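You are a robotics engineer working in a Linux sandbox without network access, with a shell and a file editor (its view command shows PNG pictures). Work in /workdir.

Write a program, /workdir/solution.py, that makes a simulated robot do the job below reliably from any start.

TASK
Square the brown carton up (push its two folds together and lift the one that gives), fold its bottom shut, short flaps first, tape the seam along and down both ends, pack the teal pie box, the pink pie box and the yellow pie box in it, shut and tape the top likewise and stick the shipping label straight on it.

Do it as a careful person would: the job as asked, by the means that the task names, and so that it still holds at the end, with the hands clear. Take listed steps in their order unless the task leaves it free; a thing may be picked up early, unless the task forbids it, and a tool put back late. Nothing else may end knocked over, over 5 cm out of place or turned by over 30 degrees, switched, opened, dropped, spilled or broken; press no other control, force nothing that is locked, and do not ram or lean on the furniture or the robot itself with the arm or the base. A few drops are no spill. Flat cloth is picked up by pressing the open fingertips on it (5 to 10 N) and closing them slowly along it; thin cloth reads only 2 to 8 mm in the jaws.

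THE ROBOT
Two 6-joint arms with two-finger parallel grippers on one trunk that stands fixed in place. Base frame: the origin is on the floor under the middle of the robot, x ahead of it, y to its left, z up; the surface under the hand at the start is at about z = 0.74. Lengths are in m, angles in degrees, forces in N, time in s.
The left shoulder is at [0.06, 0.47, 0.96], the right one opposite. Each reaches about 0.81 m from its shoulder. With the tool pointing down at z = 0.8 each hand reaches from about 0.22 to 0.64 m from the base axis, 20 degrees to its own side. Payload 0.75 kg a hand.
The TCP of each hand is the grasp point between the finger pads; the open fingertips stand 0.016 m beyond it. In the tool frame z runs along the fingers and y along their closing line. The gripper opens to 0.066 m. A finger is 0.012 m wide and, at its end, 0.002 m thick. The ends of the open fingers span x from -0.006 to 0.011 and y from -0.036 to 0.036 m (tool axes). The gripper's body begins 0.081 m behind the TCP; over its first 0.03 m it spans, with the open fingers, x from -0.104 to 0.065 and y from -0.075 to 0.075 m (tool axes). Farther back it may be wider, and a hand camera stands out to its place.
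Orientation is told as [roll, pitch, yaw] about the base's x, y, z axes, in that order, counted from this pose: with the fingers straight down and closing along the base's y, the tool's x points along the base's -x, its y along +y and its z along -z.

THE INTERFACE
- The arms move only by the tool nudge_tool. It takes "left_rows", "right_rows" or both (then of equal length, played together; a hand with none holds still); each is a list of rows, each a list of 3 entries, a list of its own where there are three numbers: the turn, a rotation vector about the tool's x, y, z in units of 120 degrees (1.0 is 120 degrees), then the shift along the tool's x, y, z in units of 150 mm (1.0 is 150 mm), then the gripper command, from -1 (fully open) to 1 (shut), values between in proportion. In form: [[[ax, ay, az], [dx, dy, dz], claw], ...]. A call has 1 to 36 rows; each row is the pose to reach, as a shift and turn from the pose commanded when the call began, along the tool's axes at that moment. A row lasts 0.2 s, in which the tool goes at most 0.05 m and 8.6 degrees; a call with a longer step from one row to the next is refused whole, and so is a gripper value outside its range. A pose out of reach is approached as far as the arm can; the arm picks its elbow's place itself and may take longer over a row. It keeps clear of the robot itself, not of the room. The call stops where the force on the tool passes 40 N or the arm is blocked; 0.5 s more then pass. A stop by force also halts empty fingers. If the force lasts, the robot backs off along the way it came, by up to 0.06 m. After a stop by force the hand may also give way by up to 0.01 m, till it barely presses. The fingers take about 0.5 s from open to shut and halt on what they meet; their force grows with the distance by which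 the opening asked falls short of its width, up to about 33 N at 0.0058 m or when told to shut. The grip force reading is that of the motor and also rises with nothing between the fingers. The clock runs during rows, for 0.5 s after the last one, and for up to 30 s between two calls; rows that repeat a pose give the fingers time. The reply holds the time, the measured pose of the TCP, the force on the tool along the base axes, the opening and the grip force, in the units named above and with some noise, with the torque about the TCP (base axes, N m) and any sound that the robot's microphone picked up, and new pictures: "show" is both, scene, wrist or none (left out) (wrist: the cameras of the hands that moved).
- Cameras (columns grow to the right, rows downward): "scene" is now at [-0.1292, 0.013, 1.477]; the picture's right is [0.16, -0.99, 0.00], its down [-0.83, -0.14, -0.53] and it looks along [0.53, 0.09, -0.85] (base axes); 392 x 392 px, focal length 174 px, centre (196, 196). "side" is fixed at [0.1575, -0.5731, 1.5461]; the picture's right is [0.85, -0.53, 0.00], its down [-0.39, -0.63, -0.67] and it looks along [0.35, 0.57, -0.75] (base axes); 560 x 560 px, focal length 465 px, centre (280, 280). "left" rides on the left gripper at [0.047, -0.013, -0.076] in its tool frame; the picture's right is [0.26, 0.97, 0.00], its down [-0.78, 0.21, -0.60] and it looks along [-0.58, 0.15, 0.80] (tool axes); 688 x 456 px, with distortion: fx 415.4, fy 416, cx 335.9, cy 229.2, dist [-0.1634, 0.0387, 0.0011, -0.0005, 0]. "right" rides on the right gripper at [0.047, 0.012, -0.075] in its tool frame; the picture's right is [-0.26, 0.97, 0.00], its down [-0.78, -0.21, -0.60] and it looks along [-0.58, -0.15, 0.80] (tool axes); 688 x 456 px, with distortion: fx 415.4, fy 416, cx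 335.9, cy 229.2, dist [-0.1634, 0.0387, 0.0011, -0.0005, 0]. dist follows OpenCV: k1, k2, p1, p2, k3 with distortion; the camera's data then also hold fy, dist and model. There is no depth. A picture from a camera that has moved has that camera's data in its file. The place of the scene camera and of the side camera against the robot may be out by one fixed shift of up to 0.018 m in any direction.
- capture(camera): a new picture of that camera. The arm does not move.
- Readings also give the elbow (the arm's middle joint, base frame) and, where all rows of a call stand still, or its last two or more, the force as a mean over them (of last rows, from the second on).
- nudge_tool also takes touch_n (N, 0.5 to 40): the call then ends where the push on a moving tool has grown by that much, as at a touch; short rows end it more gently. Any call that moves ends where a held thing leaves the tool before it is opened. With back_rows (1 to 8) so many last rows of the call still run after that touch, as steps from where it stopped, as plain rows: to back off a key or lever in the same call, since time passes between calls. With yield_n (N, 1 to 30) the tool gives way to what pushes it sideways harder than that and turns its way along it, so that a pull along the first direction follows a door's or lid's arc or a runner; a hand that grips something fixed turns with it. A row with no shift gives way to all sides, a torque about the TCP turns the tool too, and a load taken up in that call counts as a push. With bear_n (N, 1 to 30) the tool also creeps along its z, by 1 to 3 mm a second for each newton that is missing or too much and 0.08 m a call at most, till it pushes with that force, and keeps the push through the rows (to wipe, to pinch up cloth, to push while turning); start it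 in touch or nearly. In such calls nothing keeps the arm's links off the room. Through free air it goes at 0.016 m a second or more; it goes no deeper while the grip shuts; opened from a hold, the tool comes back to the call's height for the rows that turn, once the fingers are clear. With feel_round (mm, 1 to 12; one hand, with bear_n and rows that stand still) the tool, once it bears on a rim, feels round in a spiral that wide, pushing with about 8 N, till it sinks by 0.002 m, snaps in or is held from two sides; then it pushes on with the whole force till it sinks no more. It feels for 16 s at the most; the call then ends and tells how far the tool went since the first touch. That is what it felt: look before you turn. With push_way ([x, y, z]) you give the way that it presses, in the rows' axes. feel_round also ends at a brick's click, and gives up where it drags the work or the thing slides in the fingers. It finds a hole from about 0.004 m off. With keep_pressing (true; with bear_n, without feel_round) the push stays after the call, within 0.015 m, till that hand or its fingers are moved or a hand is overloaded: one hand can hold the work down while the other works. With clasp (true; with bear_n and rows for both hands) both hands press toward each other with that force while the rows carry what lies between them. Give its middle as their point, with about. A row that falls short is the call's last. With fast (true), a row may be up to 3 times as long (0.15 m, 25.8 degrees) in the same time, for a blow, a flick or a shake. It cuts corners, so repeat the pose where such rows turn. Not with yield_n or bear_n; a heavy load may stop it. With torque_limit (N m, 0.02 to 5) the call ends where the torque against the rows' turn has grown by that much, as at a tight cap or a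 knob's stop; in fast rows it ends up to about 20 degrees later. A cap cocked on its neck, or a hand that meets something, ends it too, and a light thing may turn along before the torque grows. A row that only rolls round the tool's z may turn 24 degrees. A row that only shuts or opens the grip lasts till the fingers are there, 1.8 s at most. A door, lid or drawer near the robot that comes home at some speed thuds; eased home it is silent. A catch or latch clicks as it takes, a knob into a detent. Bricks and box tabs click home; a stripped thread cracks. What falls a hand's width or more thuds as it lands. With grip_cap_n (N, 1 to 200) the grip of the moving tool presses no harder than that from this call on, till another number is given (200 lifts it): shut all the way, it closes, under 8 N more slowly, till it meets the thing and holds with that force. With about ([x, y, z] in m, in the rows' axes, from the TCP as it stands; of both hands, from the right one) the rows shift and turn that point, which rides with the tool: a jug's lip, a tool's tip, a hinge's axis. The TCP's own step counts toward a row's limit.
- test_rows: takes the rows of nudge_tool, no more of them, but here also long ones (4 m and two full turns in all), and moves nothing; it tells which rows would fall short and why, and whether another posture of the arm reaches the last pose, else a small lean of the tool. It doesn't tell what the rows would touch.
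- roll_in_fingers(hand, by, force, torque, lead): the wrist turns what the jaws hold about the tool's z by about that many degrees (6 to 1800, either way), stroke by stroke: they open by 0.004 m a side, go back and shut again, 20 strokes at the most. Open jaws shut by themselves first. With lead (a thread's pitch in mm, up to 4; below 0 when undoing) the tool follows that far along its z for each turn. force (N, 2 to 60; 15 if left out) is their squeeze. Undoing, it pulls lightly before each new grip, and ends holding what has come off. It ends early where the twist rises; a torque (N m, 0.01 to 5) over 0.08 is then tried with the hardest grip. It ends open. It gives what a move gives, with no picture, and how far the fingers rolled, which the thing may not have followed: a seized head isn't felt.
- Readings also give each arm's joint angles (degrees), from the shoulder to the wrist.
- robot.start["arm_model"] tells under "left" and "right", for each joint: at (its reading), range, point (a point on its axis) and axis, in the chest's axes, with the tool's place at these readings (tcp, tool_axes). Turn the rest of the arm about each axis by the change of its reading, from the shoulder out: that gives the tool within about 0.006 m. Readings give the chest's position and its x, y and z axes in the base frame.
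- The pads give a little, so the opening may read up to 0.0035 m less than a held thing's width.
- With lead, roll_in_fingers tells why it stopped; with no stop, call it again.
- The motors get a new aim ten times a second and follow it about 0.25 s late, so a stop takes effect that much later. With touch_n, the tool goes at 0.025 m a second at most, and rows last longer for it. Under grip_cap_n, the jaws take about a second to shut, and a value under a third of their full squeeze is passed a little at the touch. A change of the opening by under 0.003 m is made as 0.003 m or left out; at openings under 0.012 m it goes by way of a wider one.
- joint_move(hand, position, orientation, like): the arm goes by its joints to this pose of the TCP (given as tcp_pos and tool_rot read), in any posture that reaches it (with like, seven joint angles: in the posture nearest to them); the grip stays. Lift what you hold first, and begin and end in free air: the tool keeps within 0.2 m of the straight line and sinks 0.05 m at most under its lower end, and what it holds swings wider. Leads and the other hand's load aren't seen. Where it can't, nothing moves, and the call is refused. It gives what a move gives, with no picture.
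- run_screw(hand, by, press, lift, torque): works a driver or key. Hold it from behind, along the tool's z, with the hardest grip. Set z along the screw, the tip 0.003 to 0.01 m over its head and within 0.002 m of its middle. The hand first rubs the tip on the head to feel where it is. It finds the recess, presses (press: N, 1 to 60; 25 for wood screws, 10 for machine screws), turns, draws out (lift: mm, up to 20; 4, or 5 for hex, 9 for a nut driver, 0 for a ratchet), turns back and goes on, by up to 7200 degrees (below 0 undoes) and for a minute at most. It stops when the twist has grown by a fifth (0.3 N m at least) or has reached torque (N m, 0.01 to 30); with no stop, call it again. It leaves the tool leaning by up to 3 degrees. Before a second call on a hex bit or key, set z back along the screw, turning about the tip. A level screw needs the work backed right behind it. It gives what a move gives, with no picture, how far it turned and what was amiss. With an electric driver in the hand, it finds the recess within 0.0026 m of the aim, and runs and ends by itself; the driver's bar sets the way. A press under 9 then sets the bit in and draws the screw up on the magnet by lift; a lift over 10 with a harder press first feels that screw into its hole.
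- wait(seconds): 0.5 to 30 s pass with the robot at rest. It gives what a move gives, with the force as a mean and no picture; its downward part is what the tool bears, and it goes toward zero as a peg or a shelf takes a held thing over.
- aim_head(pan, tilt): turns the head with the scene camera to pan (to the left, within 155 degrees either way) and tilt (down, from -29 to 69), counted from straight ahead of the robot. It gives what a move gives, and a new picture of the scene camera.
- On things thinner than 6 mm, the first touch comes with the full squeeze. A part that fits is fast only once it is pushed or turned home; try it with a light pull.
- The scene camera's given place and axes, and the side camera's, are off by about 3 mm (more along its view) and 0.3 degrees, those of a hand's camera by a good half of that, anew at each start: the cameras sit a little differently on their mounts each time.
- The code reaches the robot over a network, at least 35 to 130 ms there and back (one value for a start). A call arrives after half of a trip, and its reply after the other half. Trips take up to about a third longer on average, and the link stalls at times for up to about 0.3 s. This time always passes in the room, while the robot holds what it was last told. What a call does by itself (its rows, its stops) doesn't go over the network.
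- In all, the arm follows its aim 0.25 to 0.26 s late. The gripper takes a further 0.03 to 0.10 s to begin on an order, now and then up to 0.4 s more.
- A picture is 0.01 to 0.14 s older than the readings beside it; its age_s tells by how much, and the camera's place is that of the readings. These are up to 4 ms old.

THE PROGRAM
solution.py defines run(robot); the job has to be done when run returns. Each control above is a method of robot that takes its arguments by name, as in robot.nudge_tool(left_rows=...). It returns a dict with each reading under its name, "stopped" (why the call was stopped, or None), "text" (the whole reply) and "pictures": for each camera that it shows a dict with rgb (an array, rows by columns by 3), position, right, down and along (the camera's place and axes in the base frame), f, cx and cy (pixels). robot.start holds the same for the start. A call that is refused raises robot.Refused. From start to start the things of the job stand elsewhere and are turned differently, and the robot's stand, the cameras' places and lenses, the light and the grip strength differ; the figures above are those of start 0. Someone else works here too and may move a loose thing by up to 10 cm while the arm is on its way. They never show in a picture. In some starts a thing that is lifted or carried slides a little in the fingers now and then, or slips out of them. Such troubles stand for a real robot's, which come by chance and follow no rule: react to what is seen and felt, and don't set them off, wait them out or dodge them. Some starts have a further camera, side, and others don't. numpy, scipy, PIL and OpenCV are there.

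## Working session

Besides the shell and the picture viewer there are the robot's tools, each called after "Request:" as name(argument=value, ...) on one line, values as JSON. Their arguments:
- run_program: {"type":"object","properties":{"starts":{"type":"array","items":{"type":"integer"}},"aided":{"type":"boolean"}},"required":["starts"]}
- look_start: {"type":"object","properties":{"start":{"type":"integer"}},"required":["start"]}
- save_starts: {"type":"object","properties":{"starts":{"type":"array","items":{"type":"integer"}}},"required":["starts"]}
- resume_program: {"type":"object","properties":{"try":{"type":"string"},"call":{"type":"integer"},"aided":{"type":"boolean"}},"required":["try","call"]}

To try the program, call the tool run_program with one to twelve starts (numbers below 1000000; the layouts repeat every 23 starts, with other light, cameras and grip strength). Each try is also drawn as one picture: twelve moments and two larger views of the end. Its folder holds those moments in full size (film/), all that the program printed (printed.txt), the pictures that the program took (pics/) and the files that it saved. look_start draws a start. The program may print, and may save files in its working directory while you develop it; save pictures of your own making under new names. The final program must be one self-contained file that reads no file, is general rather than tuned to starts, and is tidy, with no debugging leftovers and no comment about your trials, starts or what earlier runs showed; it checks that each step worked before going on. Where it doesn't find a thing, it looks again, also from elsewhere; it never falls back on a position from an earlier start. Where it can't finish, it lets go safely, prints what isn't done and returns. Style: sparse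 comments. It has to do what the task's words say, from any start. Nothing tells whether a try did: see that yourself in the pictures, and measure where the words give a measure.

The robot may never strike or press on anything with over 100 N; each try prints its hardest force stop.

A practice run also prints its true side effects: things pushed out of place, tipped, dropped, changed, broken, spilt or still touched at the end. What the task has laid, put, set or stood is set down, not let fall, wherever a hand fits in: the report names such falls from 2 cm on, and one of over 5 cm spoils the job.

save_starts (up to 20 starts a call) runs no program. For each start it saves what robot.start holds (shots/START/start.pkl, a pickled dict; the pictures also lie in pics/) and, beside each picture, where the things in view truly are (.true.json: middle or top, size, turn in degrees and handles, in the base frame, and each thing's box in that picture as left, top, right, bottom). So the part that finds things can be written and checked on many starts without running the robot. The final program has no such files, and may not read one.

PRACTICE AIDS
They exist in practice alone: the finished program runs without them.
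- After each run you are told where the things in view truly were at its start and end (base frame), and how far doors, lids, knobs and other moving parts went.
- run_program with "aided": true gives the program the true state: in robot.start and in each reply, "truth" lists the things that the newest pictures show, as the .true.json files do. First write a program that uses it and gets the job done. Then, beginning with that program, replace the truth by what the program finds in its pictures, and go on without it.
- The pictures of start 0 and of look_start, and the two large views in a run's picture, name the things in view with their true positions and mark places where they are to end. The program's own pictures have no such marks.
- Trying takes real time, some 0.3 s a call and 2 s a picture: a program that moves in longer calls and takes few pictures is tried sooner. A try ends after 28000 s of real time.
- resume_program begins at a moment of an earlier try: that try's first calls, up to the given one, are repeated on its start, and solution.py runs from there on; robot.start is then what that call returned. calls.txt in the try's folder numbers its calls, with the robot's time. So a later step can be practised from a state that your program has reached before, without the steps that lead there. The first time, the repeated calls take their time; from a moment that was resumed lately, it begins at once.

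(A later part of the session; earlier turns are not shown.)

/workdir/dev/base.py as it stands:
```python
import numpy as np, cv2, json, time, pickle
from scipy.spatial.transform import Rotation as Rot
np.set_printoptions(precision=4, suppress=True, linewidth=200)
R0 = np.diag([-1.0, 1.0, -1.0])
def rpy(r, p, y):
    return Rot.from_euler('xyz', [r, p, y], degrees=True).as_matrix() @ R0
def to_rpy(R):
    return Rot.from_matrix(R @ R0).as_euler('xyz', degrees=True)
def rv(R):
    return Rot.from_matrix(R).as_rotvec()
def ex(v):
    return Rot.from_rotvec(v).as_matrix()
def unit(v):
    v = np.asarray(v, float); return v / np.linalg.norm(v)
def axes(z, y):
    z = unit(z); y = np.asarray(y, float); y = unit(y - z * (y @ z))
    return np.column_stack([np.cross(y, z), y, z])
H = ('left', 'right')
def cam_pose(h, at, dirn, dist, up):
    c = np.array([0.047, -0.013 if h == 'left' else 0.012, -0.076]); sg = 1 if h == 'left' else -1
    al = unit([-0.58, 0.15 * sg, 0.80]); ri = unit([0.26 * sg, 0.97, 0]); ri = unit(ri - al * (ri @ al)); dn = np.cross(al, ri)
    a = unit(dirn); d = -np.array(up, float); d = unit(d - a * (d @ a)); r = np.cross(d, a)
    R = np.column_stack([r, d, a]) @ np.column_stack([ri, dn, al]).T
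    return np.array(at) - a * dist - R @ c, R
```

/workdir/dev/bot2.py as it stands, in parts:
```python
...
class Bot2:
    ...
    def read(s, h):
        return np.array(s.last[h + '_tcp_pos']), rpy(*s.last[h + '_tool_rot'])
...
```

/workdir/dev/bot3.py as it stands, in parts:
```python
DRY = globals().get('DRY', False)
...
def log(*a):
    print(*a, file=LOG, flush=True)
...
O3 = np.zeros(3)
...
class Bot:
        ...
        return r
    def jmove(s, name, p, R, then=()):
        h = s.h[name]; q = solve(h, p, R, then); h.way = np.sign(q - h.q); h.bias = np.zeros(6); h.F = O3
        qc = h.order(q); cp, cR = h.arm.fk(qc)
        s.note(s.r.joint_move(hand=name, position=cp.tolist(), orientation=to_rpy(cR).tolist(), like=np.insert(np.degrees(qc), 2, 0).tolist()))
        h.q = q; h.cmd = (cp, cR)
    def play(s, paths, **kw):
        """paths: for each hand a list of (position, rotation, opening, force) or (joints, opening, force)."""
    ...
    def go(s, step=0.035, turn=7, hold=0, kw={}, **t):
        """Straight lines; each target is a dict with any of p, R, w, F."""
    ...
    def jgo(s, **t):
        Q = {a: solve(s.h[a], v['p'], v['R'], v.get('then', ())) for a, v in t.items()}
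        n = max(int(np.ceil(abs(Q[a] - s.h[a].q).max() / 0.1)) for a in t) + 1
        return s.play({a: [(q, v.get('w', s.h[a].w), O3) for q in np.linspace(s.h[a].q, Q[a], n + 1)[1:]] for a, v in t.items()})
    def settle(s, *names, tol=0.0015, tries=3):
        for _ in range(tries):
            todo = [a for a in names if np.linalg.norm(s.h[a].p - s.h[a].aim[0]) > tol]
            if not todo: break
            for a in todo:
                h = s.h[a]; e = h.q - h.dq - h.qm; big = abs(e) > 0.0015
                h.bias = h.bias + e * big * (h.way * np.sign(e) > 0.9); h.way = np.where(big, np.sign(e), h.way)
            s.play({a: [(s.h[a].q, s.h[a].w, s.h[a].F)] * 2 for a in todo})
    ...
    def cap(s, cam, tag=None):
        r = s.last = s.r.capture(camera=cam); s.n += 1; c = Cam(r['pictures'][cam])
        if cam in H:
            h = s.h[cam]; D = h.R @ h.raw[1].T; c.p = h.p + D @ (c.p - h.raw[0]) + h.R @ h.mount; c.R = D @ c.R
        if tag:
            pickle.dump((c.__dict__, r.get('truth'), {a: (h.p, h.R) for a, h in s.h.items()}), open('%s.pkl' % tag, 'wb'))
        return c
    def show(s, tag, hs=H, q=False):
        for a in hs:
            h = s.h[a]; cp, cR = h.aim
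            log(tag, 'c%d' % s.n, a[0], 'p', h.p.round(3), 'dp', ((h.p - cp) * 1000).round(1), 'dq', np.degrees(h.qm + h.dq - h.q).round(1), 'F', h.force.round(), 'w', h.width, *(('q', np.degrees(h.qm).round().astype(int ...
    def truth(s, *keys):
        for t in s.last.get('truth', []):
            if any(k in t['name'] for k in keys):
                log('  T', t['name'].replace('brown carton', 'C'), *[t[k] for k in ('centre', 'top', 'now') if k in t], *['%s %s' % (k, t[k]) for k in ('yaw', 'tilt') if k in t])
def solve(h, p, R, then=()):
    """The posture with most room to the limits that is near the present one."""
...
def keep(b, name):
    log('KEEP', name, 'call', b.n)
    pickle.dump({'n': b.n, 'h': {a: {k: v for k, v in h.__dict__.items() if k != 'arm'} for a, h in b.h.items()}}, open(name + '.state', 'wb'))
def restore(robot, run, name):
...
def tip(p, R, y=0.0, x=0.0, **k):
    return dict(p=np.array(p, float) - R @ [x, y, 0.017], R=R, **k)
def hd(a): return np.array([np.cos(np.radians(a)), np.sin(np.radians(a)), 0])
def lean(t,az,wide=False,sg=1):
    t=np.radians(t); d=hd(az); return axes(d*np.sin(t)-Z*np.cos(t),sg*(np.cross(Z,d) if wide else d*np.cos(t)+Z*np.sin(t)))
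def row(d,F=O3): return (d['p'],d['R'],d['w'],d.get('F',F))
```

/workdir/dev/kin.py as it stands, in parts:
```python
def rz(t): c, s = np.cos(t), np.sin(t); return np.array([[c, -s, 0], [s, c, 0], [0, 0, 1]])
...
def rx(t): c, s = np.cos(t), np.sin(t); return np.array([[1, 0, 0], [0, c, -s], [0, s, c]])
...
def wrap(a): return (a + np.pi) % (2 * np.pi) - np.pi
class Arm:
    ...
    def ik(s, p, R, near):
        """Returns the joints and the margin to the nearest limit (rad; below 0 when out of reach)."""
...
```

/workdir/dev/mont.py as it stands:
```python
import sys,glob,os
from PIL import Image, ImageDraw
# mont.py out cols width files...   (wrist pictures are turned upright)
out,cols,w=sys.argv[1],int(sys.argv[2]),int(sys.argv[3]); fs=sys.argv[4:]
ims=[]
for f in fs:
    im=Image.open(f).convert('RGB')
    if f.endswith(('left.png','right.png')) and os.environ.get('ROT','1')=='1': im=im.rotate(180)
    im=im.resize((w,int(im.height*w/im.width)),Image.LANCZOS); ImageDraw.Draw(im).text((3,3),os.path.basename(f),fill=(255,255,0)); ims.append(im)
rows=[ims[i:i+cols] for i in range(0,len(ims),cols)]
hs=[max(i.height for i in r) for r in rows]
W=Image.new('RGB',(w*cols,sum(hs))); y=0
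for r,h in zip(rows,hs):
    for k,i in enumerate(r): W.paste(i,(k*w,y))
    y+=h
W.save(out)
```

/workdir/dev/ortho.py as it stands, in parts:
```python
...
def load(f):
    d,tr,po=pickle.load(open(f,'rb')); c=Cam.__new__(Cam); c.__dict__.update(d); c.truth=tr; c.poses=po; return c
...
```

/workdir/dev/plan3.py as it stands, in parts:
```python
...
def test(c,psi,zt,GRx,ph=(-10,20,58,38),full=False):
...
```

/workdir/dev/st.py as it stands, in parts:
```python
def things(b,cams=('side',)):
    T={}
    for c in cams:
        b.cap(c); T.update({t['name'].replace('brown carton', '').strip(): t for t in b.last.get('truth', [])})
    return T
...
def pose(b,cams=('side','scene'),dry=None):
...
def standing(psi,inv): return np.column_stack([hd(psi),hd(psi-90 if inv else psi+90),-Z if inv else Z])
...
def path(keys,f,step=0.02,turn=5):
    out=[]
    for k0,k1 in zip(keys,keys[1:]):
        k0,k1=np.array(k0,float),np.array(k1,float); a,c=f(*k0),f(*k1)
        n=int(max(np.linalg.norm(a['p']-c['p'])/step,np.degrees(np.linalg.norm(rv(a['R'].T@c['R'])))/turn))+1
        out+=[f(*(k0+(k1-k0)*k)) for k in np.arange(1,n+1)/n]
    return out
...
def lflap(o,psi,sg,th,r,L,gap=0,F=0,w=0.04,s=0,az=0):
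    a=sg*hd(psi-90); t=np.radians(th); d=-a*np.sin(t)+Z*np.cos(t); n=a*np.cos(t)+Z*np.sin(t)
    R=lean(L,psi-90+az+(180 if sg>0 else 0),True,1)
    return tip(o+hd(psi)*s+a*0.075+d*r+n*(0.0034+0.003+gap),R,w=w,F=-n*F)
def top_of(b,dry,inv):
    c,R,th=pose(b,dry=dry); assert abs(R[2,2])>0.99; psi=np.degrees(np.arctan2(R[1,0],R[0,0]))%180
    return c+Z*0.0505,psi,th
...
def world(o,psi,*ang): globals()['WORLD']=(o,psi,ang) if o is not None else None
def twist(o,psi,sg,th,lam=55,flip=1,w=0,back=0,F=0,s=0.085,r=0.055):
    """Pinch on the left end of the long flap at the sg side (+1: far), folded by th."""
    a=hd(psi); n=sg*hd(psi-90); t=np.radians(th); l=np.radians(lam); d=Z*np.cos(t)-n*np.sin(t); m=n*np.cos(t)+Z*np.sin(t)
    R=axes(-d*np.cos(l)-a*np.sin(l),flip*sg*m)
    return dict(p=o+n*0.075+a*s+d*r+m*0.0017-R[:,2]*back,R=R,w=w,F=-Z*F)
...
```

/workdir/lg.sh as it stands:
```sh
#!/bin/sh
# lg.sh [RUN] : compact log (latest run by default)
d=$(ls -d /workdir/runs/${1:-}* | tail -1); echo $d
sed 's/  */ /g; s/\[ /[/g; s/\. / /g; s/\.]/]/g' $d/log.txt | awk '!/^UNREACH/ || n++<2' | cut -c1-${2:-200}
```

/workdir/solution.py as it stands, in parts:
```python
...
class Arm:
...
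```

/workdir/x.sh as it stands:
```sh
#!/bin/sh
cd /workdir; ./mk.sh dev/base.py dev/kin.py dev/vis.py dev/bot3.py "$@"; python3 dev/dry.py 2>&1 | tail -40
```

View /tmp/m.png

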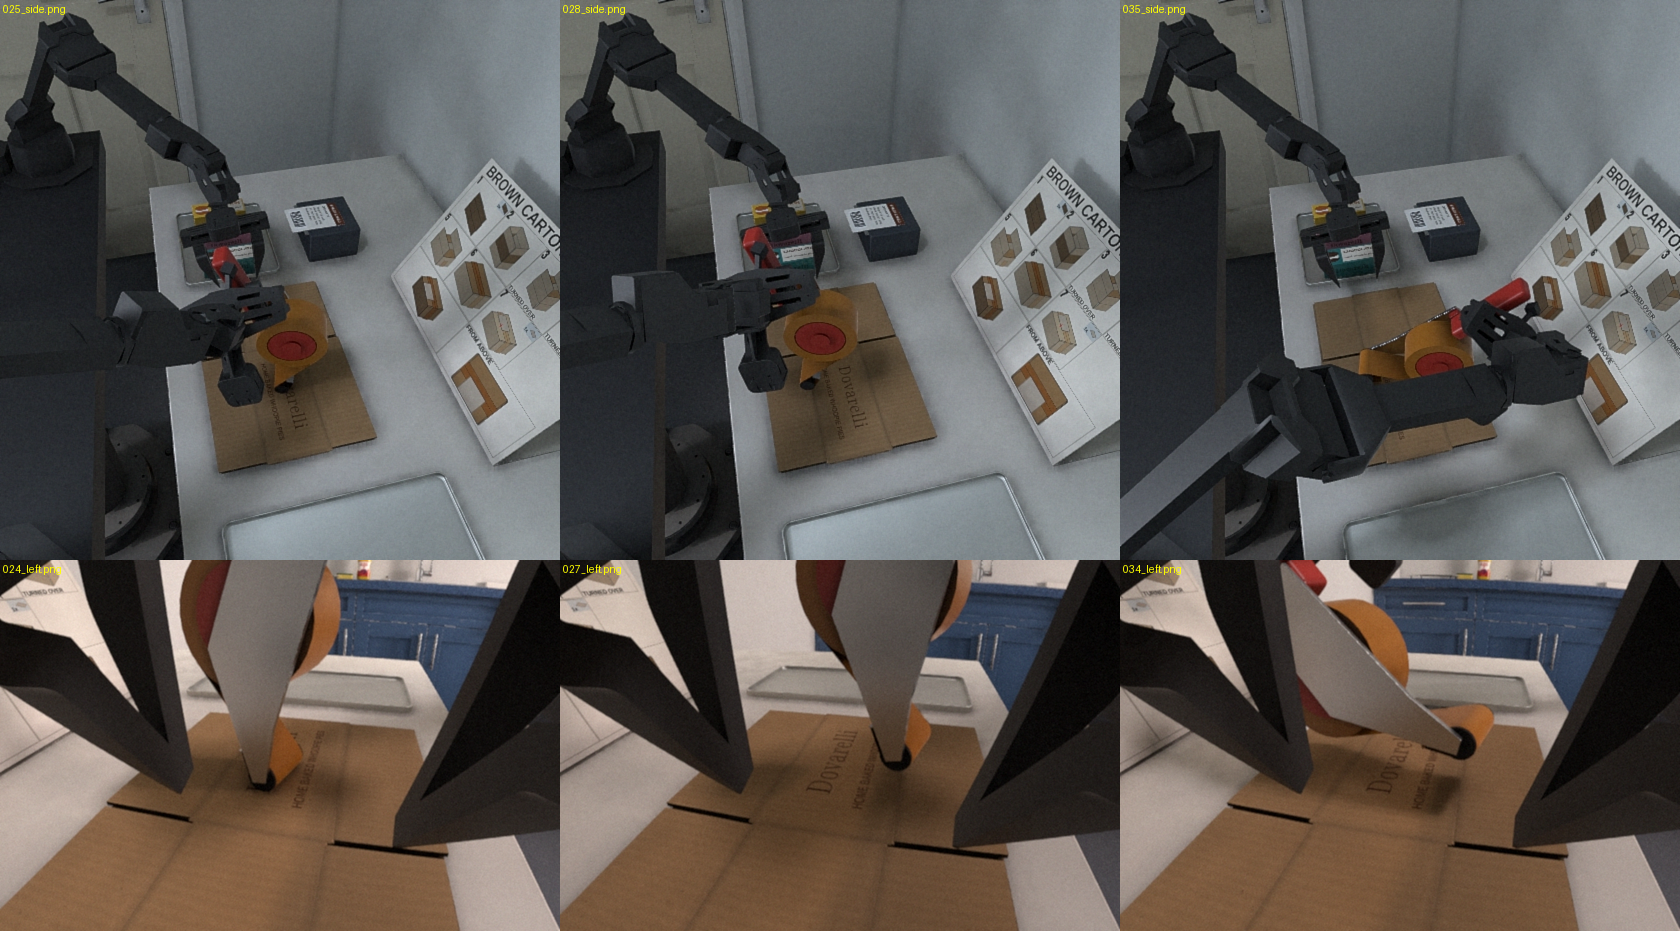

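```bash
cd /workdir; cat >> dev/st.py <<'E'
def press(o,psi,sg,th,r,s,lam=35,w=0,F=0,gap=0,flip=1,side=0):
    """Tips on the outside of the long flap at the sg side; the tool leans toward +a, the jaws open across the seam."""
    a=hd(psi); n=sg*hd(psi-90); t=np.radians(th); d=Z*np.cos(t)-n*np.sin(t); m=n*np.cos(t)+Z*np.sin(t)
    R=ex(a*np.radians(side))@lean(lam,psi+180,True,flip)
    return tip(o+n*0.075+a*s+d*r+m*(0.0034+0.003+gap),R,w=w,F=-Z*F)
def gunR(psi, phi):
    M = hd(psi); f = np.radians(phi)
    u = -Z * np.cos(f) - M * np.sin(f); v = -Z * np.sin(f) + M * np.cos(f)
    return np.column_stack([u, -v, np.cross(Z, M)])
def gun_grip(o,yaw,L,roll,u=-0.19,back=0,w=0.045):
    G=rz(np.radians(yaw)); R=G@rx(np.radians(roll))@rpy(0,-L,0)@rz(np.pi)
    return dict(p=np.array(o)+G@[u,0.033,-0.002]-R[:,2]*back,R=R,w=w)
E
cat > dev/e26.py <<'E'
def run(robot):
    b = restore(robot,35,'A')
    o,psi,th=top_of(b,(np.array([0.3876,-0.1294,0.8664]),standing(147,True),88),True); world(o,psi,82,88,34,0)
    P=lambda t,**k: press(o,psi,1,t,0.06,0.05,flip=FL,**k)
    b.go(left=dict(by=Z*0.05+hd(psi-90)*0.02)); b.go(left=P(34,gap=0.03)); b.go(left=P(34),step=0.01); b.show('on',['left'],q=True)
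    world(o,psi,88,88,(34,90),0); b.play({'left':[row(P(t,F=np.interp(t,[34,90],[2,8]))) for t in range(41,91,7)]}); b.show('far',['left']); world(o,psi,90,90,90,0); pose(b)
    N=lambda t,**k: lflap(o,psi,-1,t,0.06,float(np.interp(t,[0,90],[50,15])),s=-0.04,**k)
    b.go(right=dict(by=Z*0.05+hd(psi+90)*0.12)); b.jgo(right=dict(N(0,gap=0.04),then=[N(t) for t in range(0,91,10)])); b.go(right=N(0),step=0.015)
    world(o,psi,90,90,90,(0,90)); b.play({'right':[row(N(t,F=np.interp(t,[0,20,90],[1,4,7]))) for t in range(6,91,6)]}); b.show('near',q=True); pose(b); world(o,psi,90,90,90,90)
    b.go(left=press(o,psi,1,90,0.075,0.05,flip=FL,w=0.03,F=13),hold=2); b.show('span',['left']); b.go(right=dict(F=O3,by=Z*0.02)); b.go(right=dict(by=Z*0.1+hd(psi+90)*0.05)); b.show('alone',['left']); pose(b); keep(b,'B'); world(None,0)
    g=(0.6415,-0.52,0.773); T=lambda **k: gun_grip(g,0,LL,RO,**k)
    d=T(back=0.07); b.jmove('right',d['p']+Z*0.1,d['R'],then=[T()]); b.go(right=d); b.go(right=T(),step=0.015,hold=1); b.settle('right'); b.show('at',['right'],q=True); b.cap('right')
    b.go(right=dict(w=0),hold=4); b.show('grip',['right']); b.R.load=4.5; b.go(right=dict(by=Z*0.2),step=0.015,hold=3); b.show('lift',['right'],q=True); b.cap('right'); b.cap('side'); b.truth('tape'); keep(b,'G')
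FL=1; LL=38; RO=0
E
./x.sh dev/st.py dev/e26.py; grep -E "^(on|near|at|lift)" /tmp/dry/log.txt | sed 's/dp.*w//'
```

```text
JUMP 1 5 [array([ -5.,  -2., 146., -46.,  -4., 226.])]
JUMP 6 5 [array([  -4.,    0.,  136., -137.,   -3.,  318.])]
run c145 b.go(left=dict(by=Z*0.05+hd(ps | llim -2564
run c146 b.go(left=dict(by=Z*0.05+hd(ps | llim -2550 arms 8
run c147 world(o,psi,88,88,(34,90),0);  | llim -2497 arms -2
run c148 b.go(right=dict(by=Z*0.05+hd(p | arms 1
run c152 b.go(left=press(o,psi,1,90,0.0 | llim -2409 arms 17
run c153 b.go(left=press(o,psi,1,90,0.0 | arms 6
run c154 b.go(left=press(o,psi,1,90,0.0 | arms 5
run c156 d=T(back=0.07); b.jmove('right | rsing 63 rlim -845
run c157 d=T(back=0.07); b.jmove('right | rlim -216 rgun -45
run c159 b.go(right=dict(w=0),hold=4);  | rlim -149 rgun -45
run c160 b.go(right=dict(w=0),hold=4);  | rlim -3095 rgun -31 rsing 41
on c147 l p [ 0.363 -0.058  0.984]  0.0661 q [  66   32   64  -22   53 -320]
near c152 l p [ 0.346 -0.084  0.937]  0.0661 q [  69   38   63  -25   50 -314]
near c152 r p [ 0.411 -0.167  0.94 ]  0.0661 q [ 38  14  96   7  56 -18]
at c158 r p [ 0.452 -0.487  0.771]  0.0661 q [ -4  23 139  -5 -19 186]
lift c161 r p [ 0.451 -0.487  0.971]  0.0661 q [  -4  -11  128 -173  -25  355]
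```

```bash
cd /workdir; cat > /tmp/p.py <<'E'
import sys; sys.path.insert(0,'/workdir/dev')
from plan3 import *
for zt in (0.92,0.847):
  for pit in (-60,):
    sc,o=test((0.388,-0.129),147,zt,rpy(0,pit,0)@rz(np.pi),full=True); print(zt,pit,round(sc,2)); print(o[::3,3:9].round(), o[:,9:].min(0).round(3))
for L in (10,20,30,40):
  for ro in (-12,-6,6,12):
    R=rx(np.radians(ro))@rpy(0,-L,0)@rz(np.pi); out=[]
    q=np.array([0,0,0,-np.sign(ro)*1.0,0.3,np.sign(ro)*-2.0]); 
    for n in ((1.5,.3,1.5),(-1.5,.3,-1.5),(1.5,-.3,1.5),(-1.5,-.3,-1.5)):
        q=np.r_[0,0,0,n]; l=[]
        for z in np.arange(0,0.21,0.01):
            q,m=A.ik(np.array([0.4515,-0.487,0.771+z]),R,q)
            if z==0: q=wrap(q)
            l.append(np.degrees(q[3:]))
        l=np.array(l)
        if abs(l).max()<170: out.append(str(l[[0,7,14,20]].round().astype(int).tolist()))
    print(L,ro,*set(out))
E
python3 /tmp/p.py
```

```text
0.92 -60 0.37
[[ 15.  28.  58.  27.  78. -41.]
 [ 17.  28.  44.  26.  89. -33.]
 [ 58.   2.  82. -19.  66.  -1.]
 [ 99.  28.  69. -62.  93.  28.]
 [ 99.  32.  77. -62.  88.  37.]
 [ 89.  16.  85. -48.  75.  33.]] [0.119 0.241 0.219 0.346 0.276 0.145]
0.847 -60 0.57
[[ 15.  28.  71.  29.  66. -47.]
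 [ 17.  25.  64.  27.  75. -40.]
 [ 58.   2.  96. -22.  53.   4.]
 [ 99.  32.  78. -62.  87.  38.]
 [ 99.  38.  82. -63.  83.  47.]
 [ 89.  20.  93. -51.  67.  43.]] [0.046 0.168 0.155 0.295 0.215 0.101]
10 -12 [[154, -29, 25], [160, -40, 17], [164, -52, 12], [166, -63, 8]]
10 -6
10 6
10 12 [[27, 31, 150], [20, 42, 158], [17, 54, 163], [15, 65, 166]] [[-153, -31, -30], [-160, -42, -22], [-163, -54, -17], [-165, -65, -14]]
20 -12 [[-50, 17, -132], [-29, 27, -154], [-20, 39, -165], [-16, 50, -170]] [[130, -17, 48], [151, -27, 26], [160, -39, 15], [164, -50, 10]]
20 -6
20 6 [[34, 14, 143], [18, 26, 160], [12, 39, 166], [10, 51, 169]] [[-146, -14, -37], [-162, -26, -20], [-168, -39, -14], [-170, -51, -11]]
20 12 [[50, 19, 127], [31, 29, 147], [22, 41, 157], [19, 52, 163]] [[-130, -19, -53], [-149, -29, -33], [-158, -41, -23], [-161, -52, -17]]
30 -12 [[-115, 14, -67], [-57, 15, -127], [-29, 26, -156], [-21, 37, -166]] [[65, -14, 113], [123, -15, 53], [151, -26, 24], [159, -37, 14]]
30 -6
30 6 [[-62, -10, -122], [-137, -13, -45], [-160, -26, -21], [-166, -37, -14]] [[118, 10, 58], [43, 13, 135], [20, 26, 159], [14, 37, 166]]
30 12 [[-76, -16, -108], [-122, -18, -60], [-146, -29, -33], [-155, -40, -23]] [[104, 16, 72], [58, 18, 120], [34, 29, 147], [25, 40, 157]]
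40 -12 [[-154, 26, -29], [-127, 14, -57], [-57, 13, -129], [-29, 24, -158]] [[26, -26, 151], [53, -14, 123], [123, -13, 51], [151, -24, 22]]
40 -6 [[11, -24, 166], [29, -9, 148], [151, -9, 25], [168, -22, 7]]
40 6 [[-23, -24, -160], [-52, -12, -130], [-133, -13, -48], [-157, -24, -23]] [[157, 24, 20], [128, 12, 50], [47, 13, 132], [23, 24, 157]]
40 12 [[-38, -27, -146], [-67, -17, -115], [-119, -18, -61], [-143, -27, -34]] [[142, 27, 34], [113, 17, 65], [61, 18, 119], [37, 27, 146]]
```

```bash
cd /workdir; sed -i 's/^FL=1; LL=38; RO=0/FL=-1; LL=25; RO=-12/; s/then=\[T()\])/then=[T()],near=[-0.7,0.4,-2.3])/' dev/e26.py
python3 - <<'E'
s=open('/workdir/dev/bot3.py').read()
s=s.replace("def jmove(s, name, p, R, then=()):\n        h = s.h[name]; q = solve(h, p, R, then);","def jmove(s, name, p, R, then=(), near=None):\n        h = s.h[name]; q = solve(h, p, R, then) if near is None else h.arm.ik(np.array(p), R, np.r_[0, 0, 0, near])[0];")
open('/workdir/dev/bot3.py','w').write(s)
s=open('/workdir/dev/e26.py').read()
s=s.replace("b.go(left=dict(by=Z*0.05+hd(psi-90)*0.02));","b.go(left=dict(by=Z*0.05+hd(psi-90)*0.02),right=dict(by=Z*0.03+hd(psi+110)*0.1));").replace("b.go(right=dict(by=Z*0.05+hd(psi+90)*0.12)); ","").replace("s=-0.04","s=-0.055")
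open('/workdir/dev/e26.py','w').write(s)
E
./x.sh dev/st.py dev/e26.py; grep -E "^(on|near|at|lift)" /tmp/dry/log.txt | sed 's/dp.*w//'
```

```text
run c156 d=T(back=0.07); b.jmove('right | rgun -51
run c158 b.go(right=dict(w=0),hold=4);  | rgun -46
run c159 b.go(right=dict(w=0),hold=4);  | rgun -32
on c147 l p [ 0.363 -0.058  0.984]  0.0661 q [  66   32   64  -22   53 -140]
near c151 l p [ 0.346 -0.084  0.937]  0.0661 q [  69   38   63  -25   50 -134]
near c151 r p [ 0.423 -0.176  0.94 ]  0.0661 q [ 36  15  95   7  56 -21]
at c157 r p [ 0.451 -0.487  0.771]  0.0661 q [   3   22  131  -77   13 -101]
lift c160 r p [ 0.451 -0.487  0.971]  0.0661 q [   3   -6  119  -17   44 -166]
```

Request:
resume_program(try="035_start22", call=144, aided=true)

```text
start 22: the program ran to its end; ended at 203 s after 26 calls; force stops 1, the hardest at 40 N; side effects: none; picture: runs/036_start22/film.png
truly, at the start (base frame, m): brown carton middle [0.465, -0.065, 0.742], turned -90.0 degrees; pie box middle [0.43, 0.125, 0.762], turned 0.0 degrees; brown carton inside top [0.42, -0.065, 0.818], turned -90.0 degrees; pie box middle [0.43, 0.205, 0.762], turned 0.0 degrees; pie box middle [0.43, 0.285, 0.762], turned 0.0 degrees; shipping label middle [0.62, 0.16, 0.815], turned -90.0 degrees; order tray middle [0.43, 0.205, 0.745], turned -90.0 degrees; brown carton left bottom flap middle [0.38, -0.035, 0.748], turned to 0.0 degrees (shut 90.0, open 0.0); brown carton front bottom flap middle [0.376, -0.065, 0.742], turned to 0.0 degrees (shut 90.0, open 0.0); brown carton back bottom flap middle [0.376, -0.215, 0.751], turned to 0.0 degrees (shut 90.0, open 0.0); brown carton left wall middle [0.465, -0.035, 0.748], turned to 2.0 degrees (shut 90.0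, open 0.0); brown carton right bottom flap middle [0.38, -0.245, 0.744], turned to -0.0 degrees (shut 90.0, open 0.0); brown carton back wall middle [0.465, -0.215, 0.751], turned to 178.0 degrees (shut 90.0, open 0.0); brown carton right wall middle [0.465, -0.245, 0.744], turned to 2.0 degrees (shut 90.0, open 0.0); label feeder middle [0.646, 0.16, 0.777], turned -90.0 degrees; brown carton left top flap middle [0.55, -0.035, 0.748], turned to 0.0 degrees (shut 90.0, open 0.0)
truly, at the end (base frame, m): brown carton middle [0.375, -0.276, 0.866], turned -3.0 degrees; pie box middle [0.43, 0.125, 0.762], turned 0.0 degrees; brown carton inside top [0.379, -0.199, 0.911], turned -3.0 degrees; pie box middle [0.43, 0.205, 0.762], turned 0.0 degrees; pie box middle [0.43, 0.285, 0.762], turned 0.0 degrees; shipping label middle [0.62, 0.16, 0.815], turned -90.0 degrees; brown carton back wall middle [0.389, -0.123, 0.866], turned to 92.6 degrees (shut 90.0, open 0.0); brown carton back bottom flap middle [0.389, -0.133, 0.954], turned to 15.7 degrees (shut 90.0, open 0.0); brown carton left bottom flap middle [0.311, -0.197, 0.926], turned to 71.2 degrees (shut 90.0, open 0.0); brown carton left wall middle [0.275, -0.194, 0.866], turned to 87.4 degrees (shut 90.0, open 0.0); brown carton back top flap middle [0.389, -0.123, 0.778], turned to -0.1 degrees (shut 90.0, open 0.0); brown carton left top flap middle [0.275, -0.194, 0.782], turned to 0.0 degrees (shut 90.0, open 0.0); brown carton right bottom flap middle [0.451, -0.201, 0.913], turned to 89.8 degrees (shut 90.0, open 0.0); brown carton right wall middle [0.489, -0.205, 0.866], turned to 87.4 degrees (shut 90.0, open 0.0); brown carton front bottom flap middle [0.375, -0.276, 0.955], turned to -0.3 degrees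 (shut 90.0, open 0.0); brown carton right top flap middle [0.489, -0.205, 0.782], turned to -0.0 degrees (shut 90.0, open 0.0)
truly, parts that move: brown carton left bottom flap turns from 90 (shut) to 0 (open) degrees: 0 at the start, 0 to 108.9 on the way, 71.2 at the end; brown carton front bottom flap turns from 90 (shut) to 0 (open) degrees: 0 at the start, -15.2 to 9.2 on the way, -0.3 at the end; brown carton back bottom flap turns from 90 (shut) to 0 (open) degrees: 0 at the start, -0.9 to 73.6 on the way, 15.7 at the end; brown carton left wall turns from 90 (shut) to 0 (open) degrees: 2 at the start, 2 to 88.5 on the way, 87.4 at the end; brown carton right bottom flap turns from 90 (shut) to 0 (open) degrees: -0 at the start, -0 to 105 on the way, 89.8 at the end; brown carton back wall turns from 90 (shut) to 0 (open) degrees: 178 at the start, 91.5 to 178 on the way, 92.6 at the end; brown carton right wall turns from 90 (shut) to 0 (open) degrees: 2 at the start, 2 to 88.5 on the way, 87.4 at the end; brown carton left top flap turns from 90 (shut) to 0 (open) degrees: 0 at the start, 0 to 0 on the way, 0 at the end
```

```bash
cd /workdir; ./lg.sh; d=$(ls -d runs/* | tail -1); python3 dev/mont.py /tmp/m.png 4 400 $(ls $d/pics/*_side.png | tail -5) $(ls $d/pics/*_right.png | tail -2)
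```

```text
/workdir/runs/036_start22
 pose [0.3876 -0.1294 0.8664] a [-0.84 0.54 0 ] c [0 0 -1] th 88.0 res 0.002 bbf=34 lbf=82 rbf=88
on c149 l p [0.363 -0.057 0.984] dp [0 0.7 -0 ] dq [0 -0.1 0.2 -0.2 -0.1 0.3] F [-4 11 -2] w 0.0 q [66 32 64 -22 53 -140]
far c150 l p [0.345 -0.082 0.933] dp [-0.9 2.3 -4.5] dq [0 -0 0.8 -0.2 -0.1 0.3] F [2 -5 18] w 0.0
 pose [0.3639 -0.1791 0.8662] a [-0.92 0.38 -0 ] c [0 -0 -1] th 87.0 res 0.002 bbf=35 btf=-5 lbf=82 rbf=88
near c155 l p [0.341 -0.077 0.91 ] dp [-4.2 7.8 -27.7] dq [0.1 1.4 1.8 0.2 0.2 0.6] F [-0 2 2] w 0.0 q [69 40 65 -25 51 -134]
near c155 r p [0.418 -0.179 0.929] dp [-5.3 -3.9 -11.1] dq [-0 0.6 1 0.1 0.3 -0.5] F [-6 -5 2] w 0.04 q [36 16 96 8 57 -21]
 pose [0.3762 -0.1846 0.8664] a [-0.95 0.31 -0 ] c [0 -0 -1] th 88.0 res 0.0019 bbf=26 lbf=80 rbf=94
span c158 l p [0.337 -0.079 0.89 ] dp [-0.1 17.6 -47.1] dq [-0.6 2.9 2.1 0.7 1.6 0.6] F [-3 12 2] w 0.0296
alone c160 l p [0.332 -0.082 0.888] dp [-5.6 15.2 -49.7] dq [-0 3.1 2 0.7 1.7 0.7] F [-4 13 0] w 0.0299
 pose [0.3818 -0.1988 0.8664] a [-1 0.06 0 ] c [-0 0 -1] th 87.0 res 0.0023 bbf=16 lbf=71 rbf=90
KEEP B call 162
TEXT ['stops so far: 1, the hardest at 40 N', 'stopped in row 5 (right hand): the force on the tool passed its limit at 40 N (the readings are from after the stop); the commanded pose is now the measu
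STOP stopped in row 5 (right hand): the force on the tool passed its limit at 40 N (the readings are from after the stop); the commanded pose is now the measured one
at c165 r p [0.445 -0.479 0.806] dp [0 0 0] dq [0 0 0 0 0 0] F [2 0 1] w 0.0447 q [5 15 133 -62 15 -114]
TEXT ['stops so far: 1, the hardest at 40 N']
grip c167 r p [0.445 -0.479 0.807] dp [0.3 0.2 0.8] dq [0.2 -0.1 0.1 -1.4 0.2 1.2] F [3 0 1] w 0.0
TEXT ['stops so far: 1, the hardest at 40 N']
lift c168 r p [0.447 -0.479 1.017] dp [2.6 -0 11.5] dq [0.2 -0.8 -1 -0.5 0.4 -0.1] F [1 0 -4] w 0.0 q [5 -10 115 -17 50 -165]
KEEP G call 170
```

View /tmp/m.png

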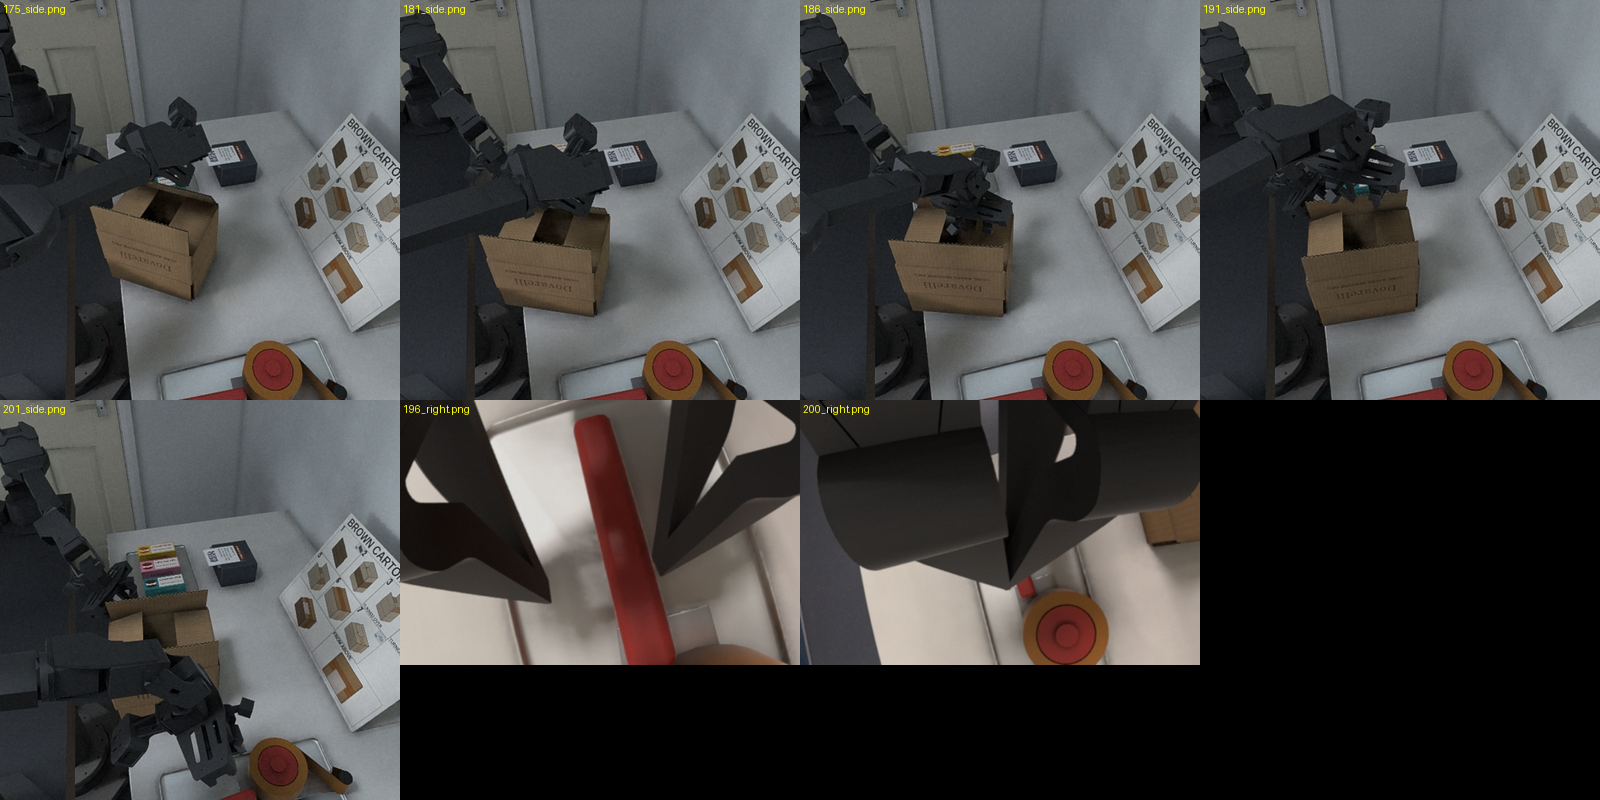

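```bash
cd /workdir
grep -h "tape gun" runs/00[3-8]*/{log,printed}.txt 2>/dev/null | head -5 | cut -c1-260; ls runs/036*/pics/ | tail -8; cat runs/036*/pics/200_right.true.json 2>/dev/null | head -c 600; ls runs/036*/; grep -l "tape gun" runs/*/* 2>/dev/null | head
```

```text
{'name': 'red tape gun', 'centre': [0.499, -0.47, 0.773], 'size': [0.307, 0.125, 0.058], 'yaw': 0.0, 'tilt': 0, 'foot_top_z': [0.744, 0.802], 'handles': [[0.406, -0.487, 0.773]]}
  T red tape gun [0.496, -0.468, 0.927] yaw 0.0 tilt 31
  T red tape gun [0.555, -0.185, 0.988] yaw 48.0 tilt 119
  T red tape gun [0.555, -0.185, 0.988] yaw 48.0 tilt 119
  T red tape gun [0.557, -0.186, 0.917] yaw 49.0 tilt 119
192_scene.json
192_scene.png
196_right.json
196_right.png
200_right.json
200_right.png
201_side.json
201_side.png
B.state
G.state
calls.txt
film
film.png
log.txt
pics
printed.txt
solution.py
runs/004_start21/printed.txt
runs/005_start21/cal.pkl
runs/005_start21/fit.pkl
runs/005_start21/printed.txt
runs/005_start22/cal.pkl
runs/005_start22/fit.pkl
runs/005_start22/printed.txt
runs/007_start22/g0.pkl
runs/007_start22/g1.pkl
runs/007_start22/g2.pkl
```

```bash
cd /workdir; cat >> dev/st.py <<'E'
def rpress(o,psi,th,off,s,w=0,F=0,lam=25):
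    """Tips from above at the height of the edge of a long flap folded by th."""
    return tip(o+hd(psi)*s+hd(psi-90)*off+Z*(0.0034+0.002+(0.075-abs(off)-w/2)/np.tan(np.radians(th))),lean(lam,psi,True,RF),w=w,F=-Z*F)
RF=1
def gun_truth(b,cams=('right',)):
    if DRY: return np.array([0.6415,-0.52,0.773]),0
    t=things(b,cams)['red tape gun']; log('gun',t['centre'],t['yaw'],t['tilt'],t['handles'])
    return np.array(t['centre'])+rz(np.radians(t['yaw']))@[0.1425,-0.05,0],t['yaw']
E
cat > dev/e27.py <<'E'
def run(robot):
    b = restore(robot,35,'A')
    o,psi,th=top_of(b,(np.array([0.3876,-0.1294,0.8664]),standing(147,True),88),True); world(o,psi,82,88,34,0)
    T=lambda t,**k: twist(o,psi,1,t,flip=-1,**k); N=lambda t,**k: twist(o,psi,-1,t,flip=-1,**k); Q=lambda *a,**k: rpress(o,psi,*a,**k)
    b.go(left=T(34,w=0.025,back=0.04)); b.go(left=T(34,w=0.025)); b.go(left=T(34),hold=2)
    world(o,psi,88,88,(34,75),0); b.play({'left':[row(T(t,F=4)) for t in range(40,76,5)]}); world(o,psi,88,88,75,0)
    d=Q(75,0.02,-0.03); b.go(right=dict(d,p=d['p']+Z*0.09)); b.go(right=dict(d,p=d['p']+Z*0.01)); b.go(right=Q(75,0.02,-0.03,F=5),step=0.005); b.show('both',q=True)
    b.go(left=dict(T(75,w=0.006),F=O3),hold=1); b.go(left=T(75,w=0.006,back=0.045),step=0.015); world(o,psi,90,90,90,0); b.go(right=Q(90,0.02,-0.03,F=9),step=0.004,hold=1); b.show('far90',['right']); pose(b)
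    b.go(left=dict(by=Z*0.09+hd(psi)*0.03)); b.go(left=N(0,w=0.03,back=0.07)); b.go(left=N(0,w=0.03)); b.go(left=N(0),hold=2); b.show('pinch',['left'],q=True)
    world(o,psi,90,90,90,(0,75)); b.play({'left':[row(N(t,F=t/18)) for t in range(5,76,5)]}); b.show('near75',q=True); pose(b); world(o,psi,90,90,72,75)
    b.go(right=Q(70,0.02,-0.03,F=3),step=0.006); b.go(right=dict(Q(70,0,-0.03,w=0.04,F=3),by=Z*0.0),hold=2); b.go(right=Q(75,0,-0.03,w=0.04,F=10),hold=1); b.show('span',['right']); pose(b)
    b.go(left=dict(N(75,w=0.006),F=O3),hold=1); b.go(left=N(75,w=0.006,back=0.045),step=0.015); world(o,psi,90,90,90,90); b.go(right=Q(90,0,-0.03,w=0.04,F=17),step=0.004,hold=1); b.show('both90',['right']); pose(b)
    b.go(right=Q(45,0,-0.03,w=0.04),step=0.01); b.go(right=dict(by=Z*0.05),left=dict(by=Z*0.08)); pose(b); keep(b,'B'); world(None,0)
    g=(0.6415,-0.52,0.773); yaw=0; T=lambda **k: gun_grip(g,yaw,LL,RO,**k)
    d=T(back=0.07); b.jmove('right',d['p']+Z*0.1,d['R'],near=[-0.7,0.4,-2.3]); g,yaw=gun_truth(b); b.go(right=T(back=0.07)); b.go(right=T(),step=0.015,hold=1); b.settle('right'); b.show('at',['right'],q=True)
    b.go(right=dict(w=0),hold=4); b.show('grip',['right']); b.R.load=4.5; b.go(right=dict(by=Z*0.2),step=0.015,hold=3); b.show('lift',['right'],q=True); gun_truth(b,('side','right')); keep(b,'G')
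LL=25; RO=-12
E
./x.sh dev/st.py dev/e27.py; grep -E "^(both|pinch|near|at|lift)" /tmp/dry/log.txt | sed 's/dp.*w//'
```

```text
run c146 b.go(left=T(34,w=0.025,back=0. | l:fing/flapF 1
run c147 world(o,psi,88,88,(34,75),0);  | l:fing/flapF 0 l:fing/wallL 5 l:fing/flapL 2
run c151 b.go(left=dict(T(75,w=0.006),F | l:fing/wallL 3 l:fing/flapL 0 l:fing/flapF 3
run c152 b.go(left=dict(T(75,w=0.006),F | l:fing/flapL 5
run c157 b.go(left=dict(by=Z*0.09+hd(ps | l:fing/flapN 1
run c158 world(o,psi,90,90,90,(0,75));  | llim -95 l:fing/flapN 0 l:fing/flapF -0 l:fing/wallL 5 l:fing/flapL 2 l:cam/flapF 4
run c162 b.go(left=dict(N(75,w=0.006),F | llim -95 l:fing/wallL 3 l:fing/flapL 0 l:fing/flapF -1 l:fing/flapN 3 l:cam/flapF 3
run c163 b.go(left=dict(N(75,w=0.006),F | llim -95 l:fing/flapF 1
run c166 b.go(right=Q(45,0,-0.03,w=0.04 | llim -99
run c169 d=T(back=0.07); b.jmove('right | rgun -51
run c170 b.go(right=dict(w=0),hold=4);  | rgun -46
run c171 b.go(right=dict(w=0),hold=4);  | rgun -32
both c151 l p [ 0.328 -0.064  0.933]  0.0661 q [  83   52   64  -85   79 -143]
both c151 r p [ 0.43  -0.133  0.952]  0.0661 q [  33   37   59   24   95 -111]
pinch c158 l p [ 0.275 -0.147  0.972]  0.0661 q [  82   41   62  -54   48 -106]
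near75 c159 l p [ 0.304 -0.102  0.933]  0.0661 q [  67   33  103 -180   35   77]
near75 c159 r p [ 0.43  -0.133  0.938]  0.0661 q [  33   37   61   24   92 -112]
both90 c165 r p [ 0.419 -0.15   0.938]  0.0661
at c170 r p [ 0.451 -0.487  0.771]  0.0661 q [   3   22  131  -77   13 -101]
lift c172 r p [ 0.451 -0.487  0.971]  0.0661 q [   3   -6  119  -17   44 -166]
```

```bash
cd /workdir; python3 - <<'E'
s=open('/workdir/dev/e27.py').read()
s=s.replace("b.go(left=N(0,w=0.03,back=0.07));","d=N(0,back=0.07); b.jmove('left',d['p']+Z*0.03,d['R'],then=[N(t) for t in range(0,76,5)]); b.go(left=N(0,w=0.03,back=0.07));")
s=s.replace("range(5,76,5)]}); b.show('near75'","range(5,71,5)]}); b.show('near75'").replace("(0,75))","(0,70))").replace("N(75,","N(70,").replace("Q(70,","Q(64,").replace("Q(75,0,","Q(70,0,").replace("72,75)","66,70)")
open('/workdir/dev/e27.py','w').write(s)
E
./x.sh dev/st.py dev/e27.py; grep -E "^(both|pinch|near|at|lift)" /tmp/dry/log.txt | sed 's/dp.*w//'
```

```text
run c146 b.go(left=T(34,w=0.025,back=0. | l:fing/flapF 1
run c147 world(o,psi,88,88,(34,75),0);  | l:fing/flapF 0 l:fing/wallL 5 l:fing/flapL 2
run c151 b.go(left=dict(T(75,w=0.006),F | l:fing/wallL 3 l:fing/flapL 0 l:fing/flapF 3
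run c152 b.go(left=dict(T(75,w=0.006),F | l:fing/flapL 5
run c158 b.go(left=dict(by=Z*0.09+hd(ps | l:fing/flapN 1
run c159 world(o,psi,90,90,90,(0,70));  | llim -57 l:fing/flapN 0 l:fing/flapF 5
run c163 b.go(left=dict(N(70,w=0.006),F | llim -57 l:fing/flapL 6 l:fing/flapF -1 l:fing/flapN 3
run c164 b.go(left=dict(N(70,w=0.006),F | llim -57 l:fing/flapF 1
run c167 b.go(right=Q(45,0,-0.03,w=0.04 | llim -53
run c170 d=T(back=0.07); b.jmove('right | rgun -51
run c171 b.go(right=dict(w=0),hold=4);  | rgun -46
run c172 b.go(right=dict(w=0),hold=4);  | rgun -32
both c151 l p [ 0.328 -0.064  0.933]  0.0661 q [  83   52   64  -85   79 -143]
both c151 r p [ 0.43  -0.133  0.952]  0.0661 q [  33   37   59   24   95 -111]
pinch c159 l p [ 0.275 -0.147  0.972]  0.0661 q [  82   41   62  -54   48 -106]
near75 c160 l p [ 0.303 -0.103  0.937]  0.0661 q [  68   32  102 -178   30   71]
near75 c160 r p [ 0.43  -0.133  0.938]  0.0661 q [  33   37   61   24   92 -112]
both90 c166 r p [ 0.419 -0.15   0.938]  0.0661
at c171 r p [ 0.451 -0.487  0.771]  0.0661 q [   3   22  131  -77   13 -101]
lift c173 r p [ 0.451 -0.487  0.971]  0.0661 q [   3   -6  119  -17   44 -166]
```

```bash
cd /workdir; cat > /tmp/p.py <<'E'
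import os; os.chdir('/tmp/dry'); DRY=True
exec(open('/workdir/solution.py').read())
st=pickle.load(open('/workdir/shots/22/start.pkl','rb')); A=Arm(st['arm_model']['left']); o=np.array([0.3876,-0.1294,0.917])
for lam in (45,55,62):
 for flip in (1,-1):
  for n in ((-1,1,0),(2,-1,0)):
    q=np.r_[0,0,0,n]; l=[]
    for t in range(0,76,5):
        d=twist(o,147,-1,t,flip=flip,lam=lam); q,m=A.ik(d['p'],d['R'],q)
        if t==0:q=wrap(q)
        l.append(np.degrees(q[3:]))
    print(lam,flip,np.array(l)[::3].round().astype(int).tolist())
E
python3 /tmp/p.py
```

```text
45 1 [[-38, 58, 60], [-34, 39, 68], [-29, 21, 74], [9, 2, 46], [-30, -17, 94], [-25, -36, 97]]
45 1 [[142, -58, -120], [146, -39, -112], [151, -21, -106], [189, -2, -134], [150, 17, -86], [155, 36, -83]]
45 -1 [[-38, 58, -120], [-34, 39, -112], [-29, 21, -106], [9, 2, -134], [-30, -17, -86], [-25, -36, -83]]
45 -1 [[142, -58, 60], [146, -39, 68], [151, -21, 74], [189, -2, 46], [150, 17, 94], [155, 36, 97]]
55 1 [[-54, 50, 75], [-57, 35, 91], [-71, 21, 117], [-123, 13, 179], [-169, 22, 236], [-180, 37, 258]]
55 1 [[126, -50, -105], [123, -35, -89], [109, -21, -63], [57, -13, -1], [11, -22, 56], [0, -37, 78]]
55 -1 [[-54, 50, -105], [-57, 35, -89], [-71, 21, -63], [-123, 13, -1], [-169, 22, 56], [-180, 37, 78]]
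55 -1 [[126, -50, 75], [123, -35, 91], [109, -21, 117], [57, -13, 179], [11, -22, 236], [0, -37, 258]]
62 1 [[-67, 47, 87], [-74, 36, 108], [-92, 26, 138], [-123, 23, 181], [-152, 29, 221], [-165, 40, 246]]
62 1 [[113, -47, -93], [106, -36, -72], [88, -26, -42], [57, -23, 1], [28, -29, 41], [15, -40, 66]]
62 -1 [[-67, 47, -93], [-74, 36, -72], [-92, 26, -42], [-123, 23, 1], [-152, 29, 41], [-165, 40, 66]]
62 -1 [[113, -47, 87], [106, -36, 108], [88, -26, 138], [57, -23, 181], [28, -29, 221], [15, -40, 246]]
```

```bash
cd /workdir; sed -i 's/N=lambda t,\*\*k: twist(o,psi,-1,t,flip=-1,/N=lambda t,**k: twist(o,psi,-1,t,flip=1,lam=62,/' dev/e27.py; ./x.sh dev/st.py dev/e27.py | tail -n +5; grep -E "^(pinch|near)" /tmp/dry/log.txt | sed 's/dp.*w//'
```

```text
run c158 b.go(left=dict(by=Z*0.09+hd(ps | l:fing/flapN 2
run c159 world(o,psi,90,90,90,(0,70));  | l:fing/flapN 2
run c163 b.go(left=dict(N(70,w=0.006),F | l:fing/flapL 5 l:fing/flapF 1 l:fing/flapN 4
run c164 b.go(left=dict(N(70,w=0.006),F | l:fing/flapF 3
run c170 d=T(back=0.07); b.jmove('right | rgun -51
run c171 b.go(right=dict(w=0),hold=4);  | rgun -46
run c172 b.go(right=dict(w=0),hold=4);  | rgun -32
pinch c159 l p [ 0.275 -0.147  0.972]  0.0661 q [ 83  40  67 113 -49 -94]
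near75 c160 l p [ 0.303 -0.103  0.937]  0.0661 q [ 71  33 102  19 -38  58]
near75 c160 r p [ 0.43  -0.133  0.938]  0.0661 q [  33   37   61   24   92 -112]
```

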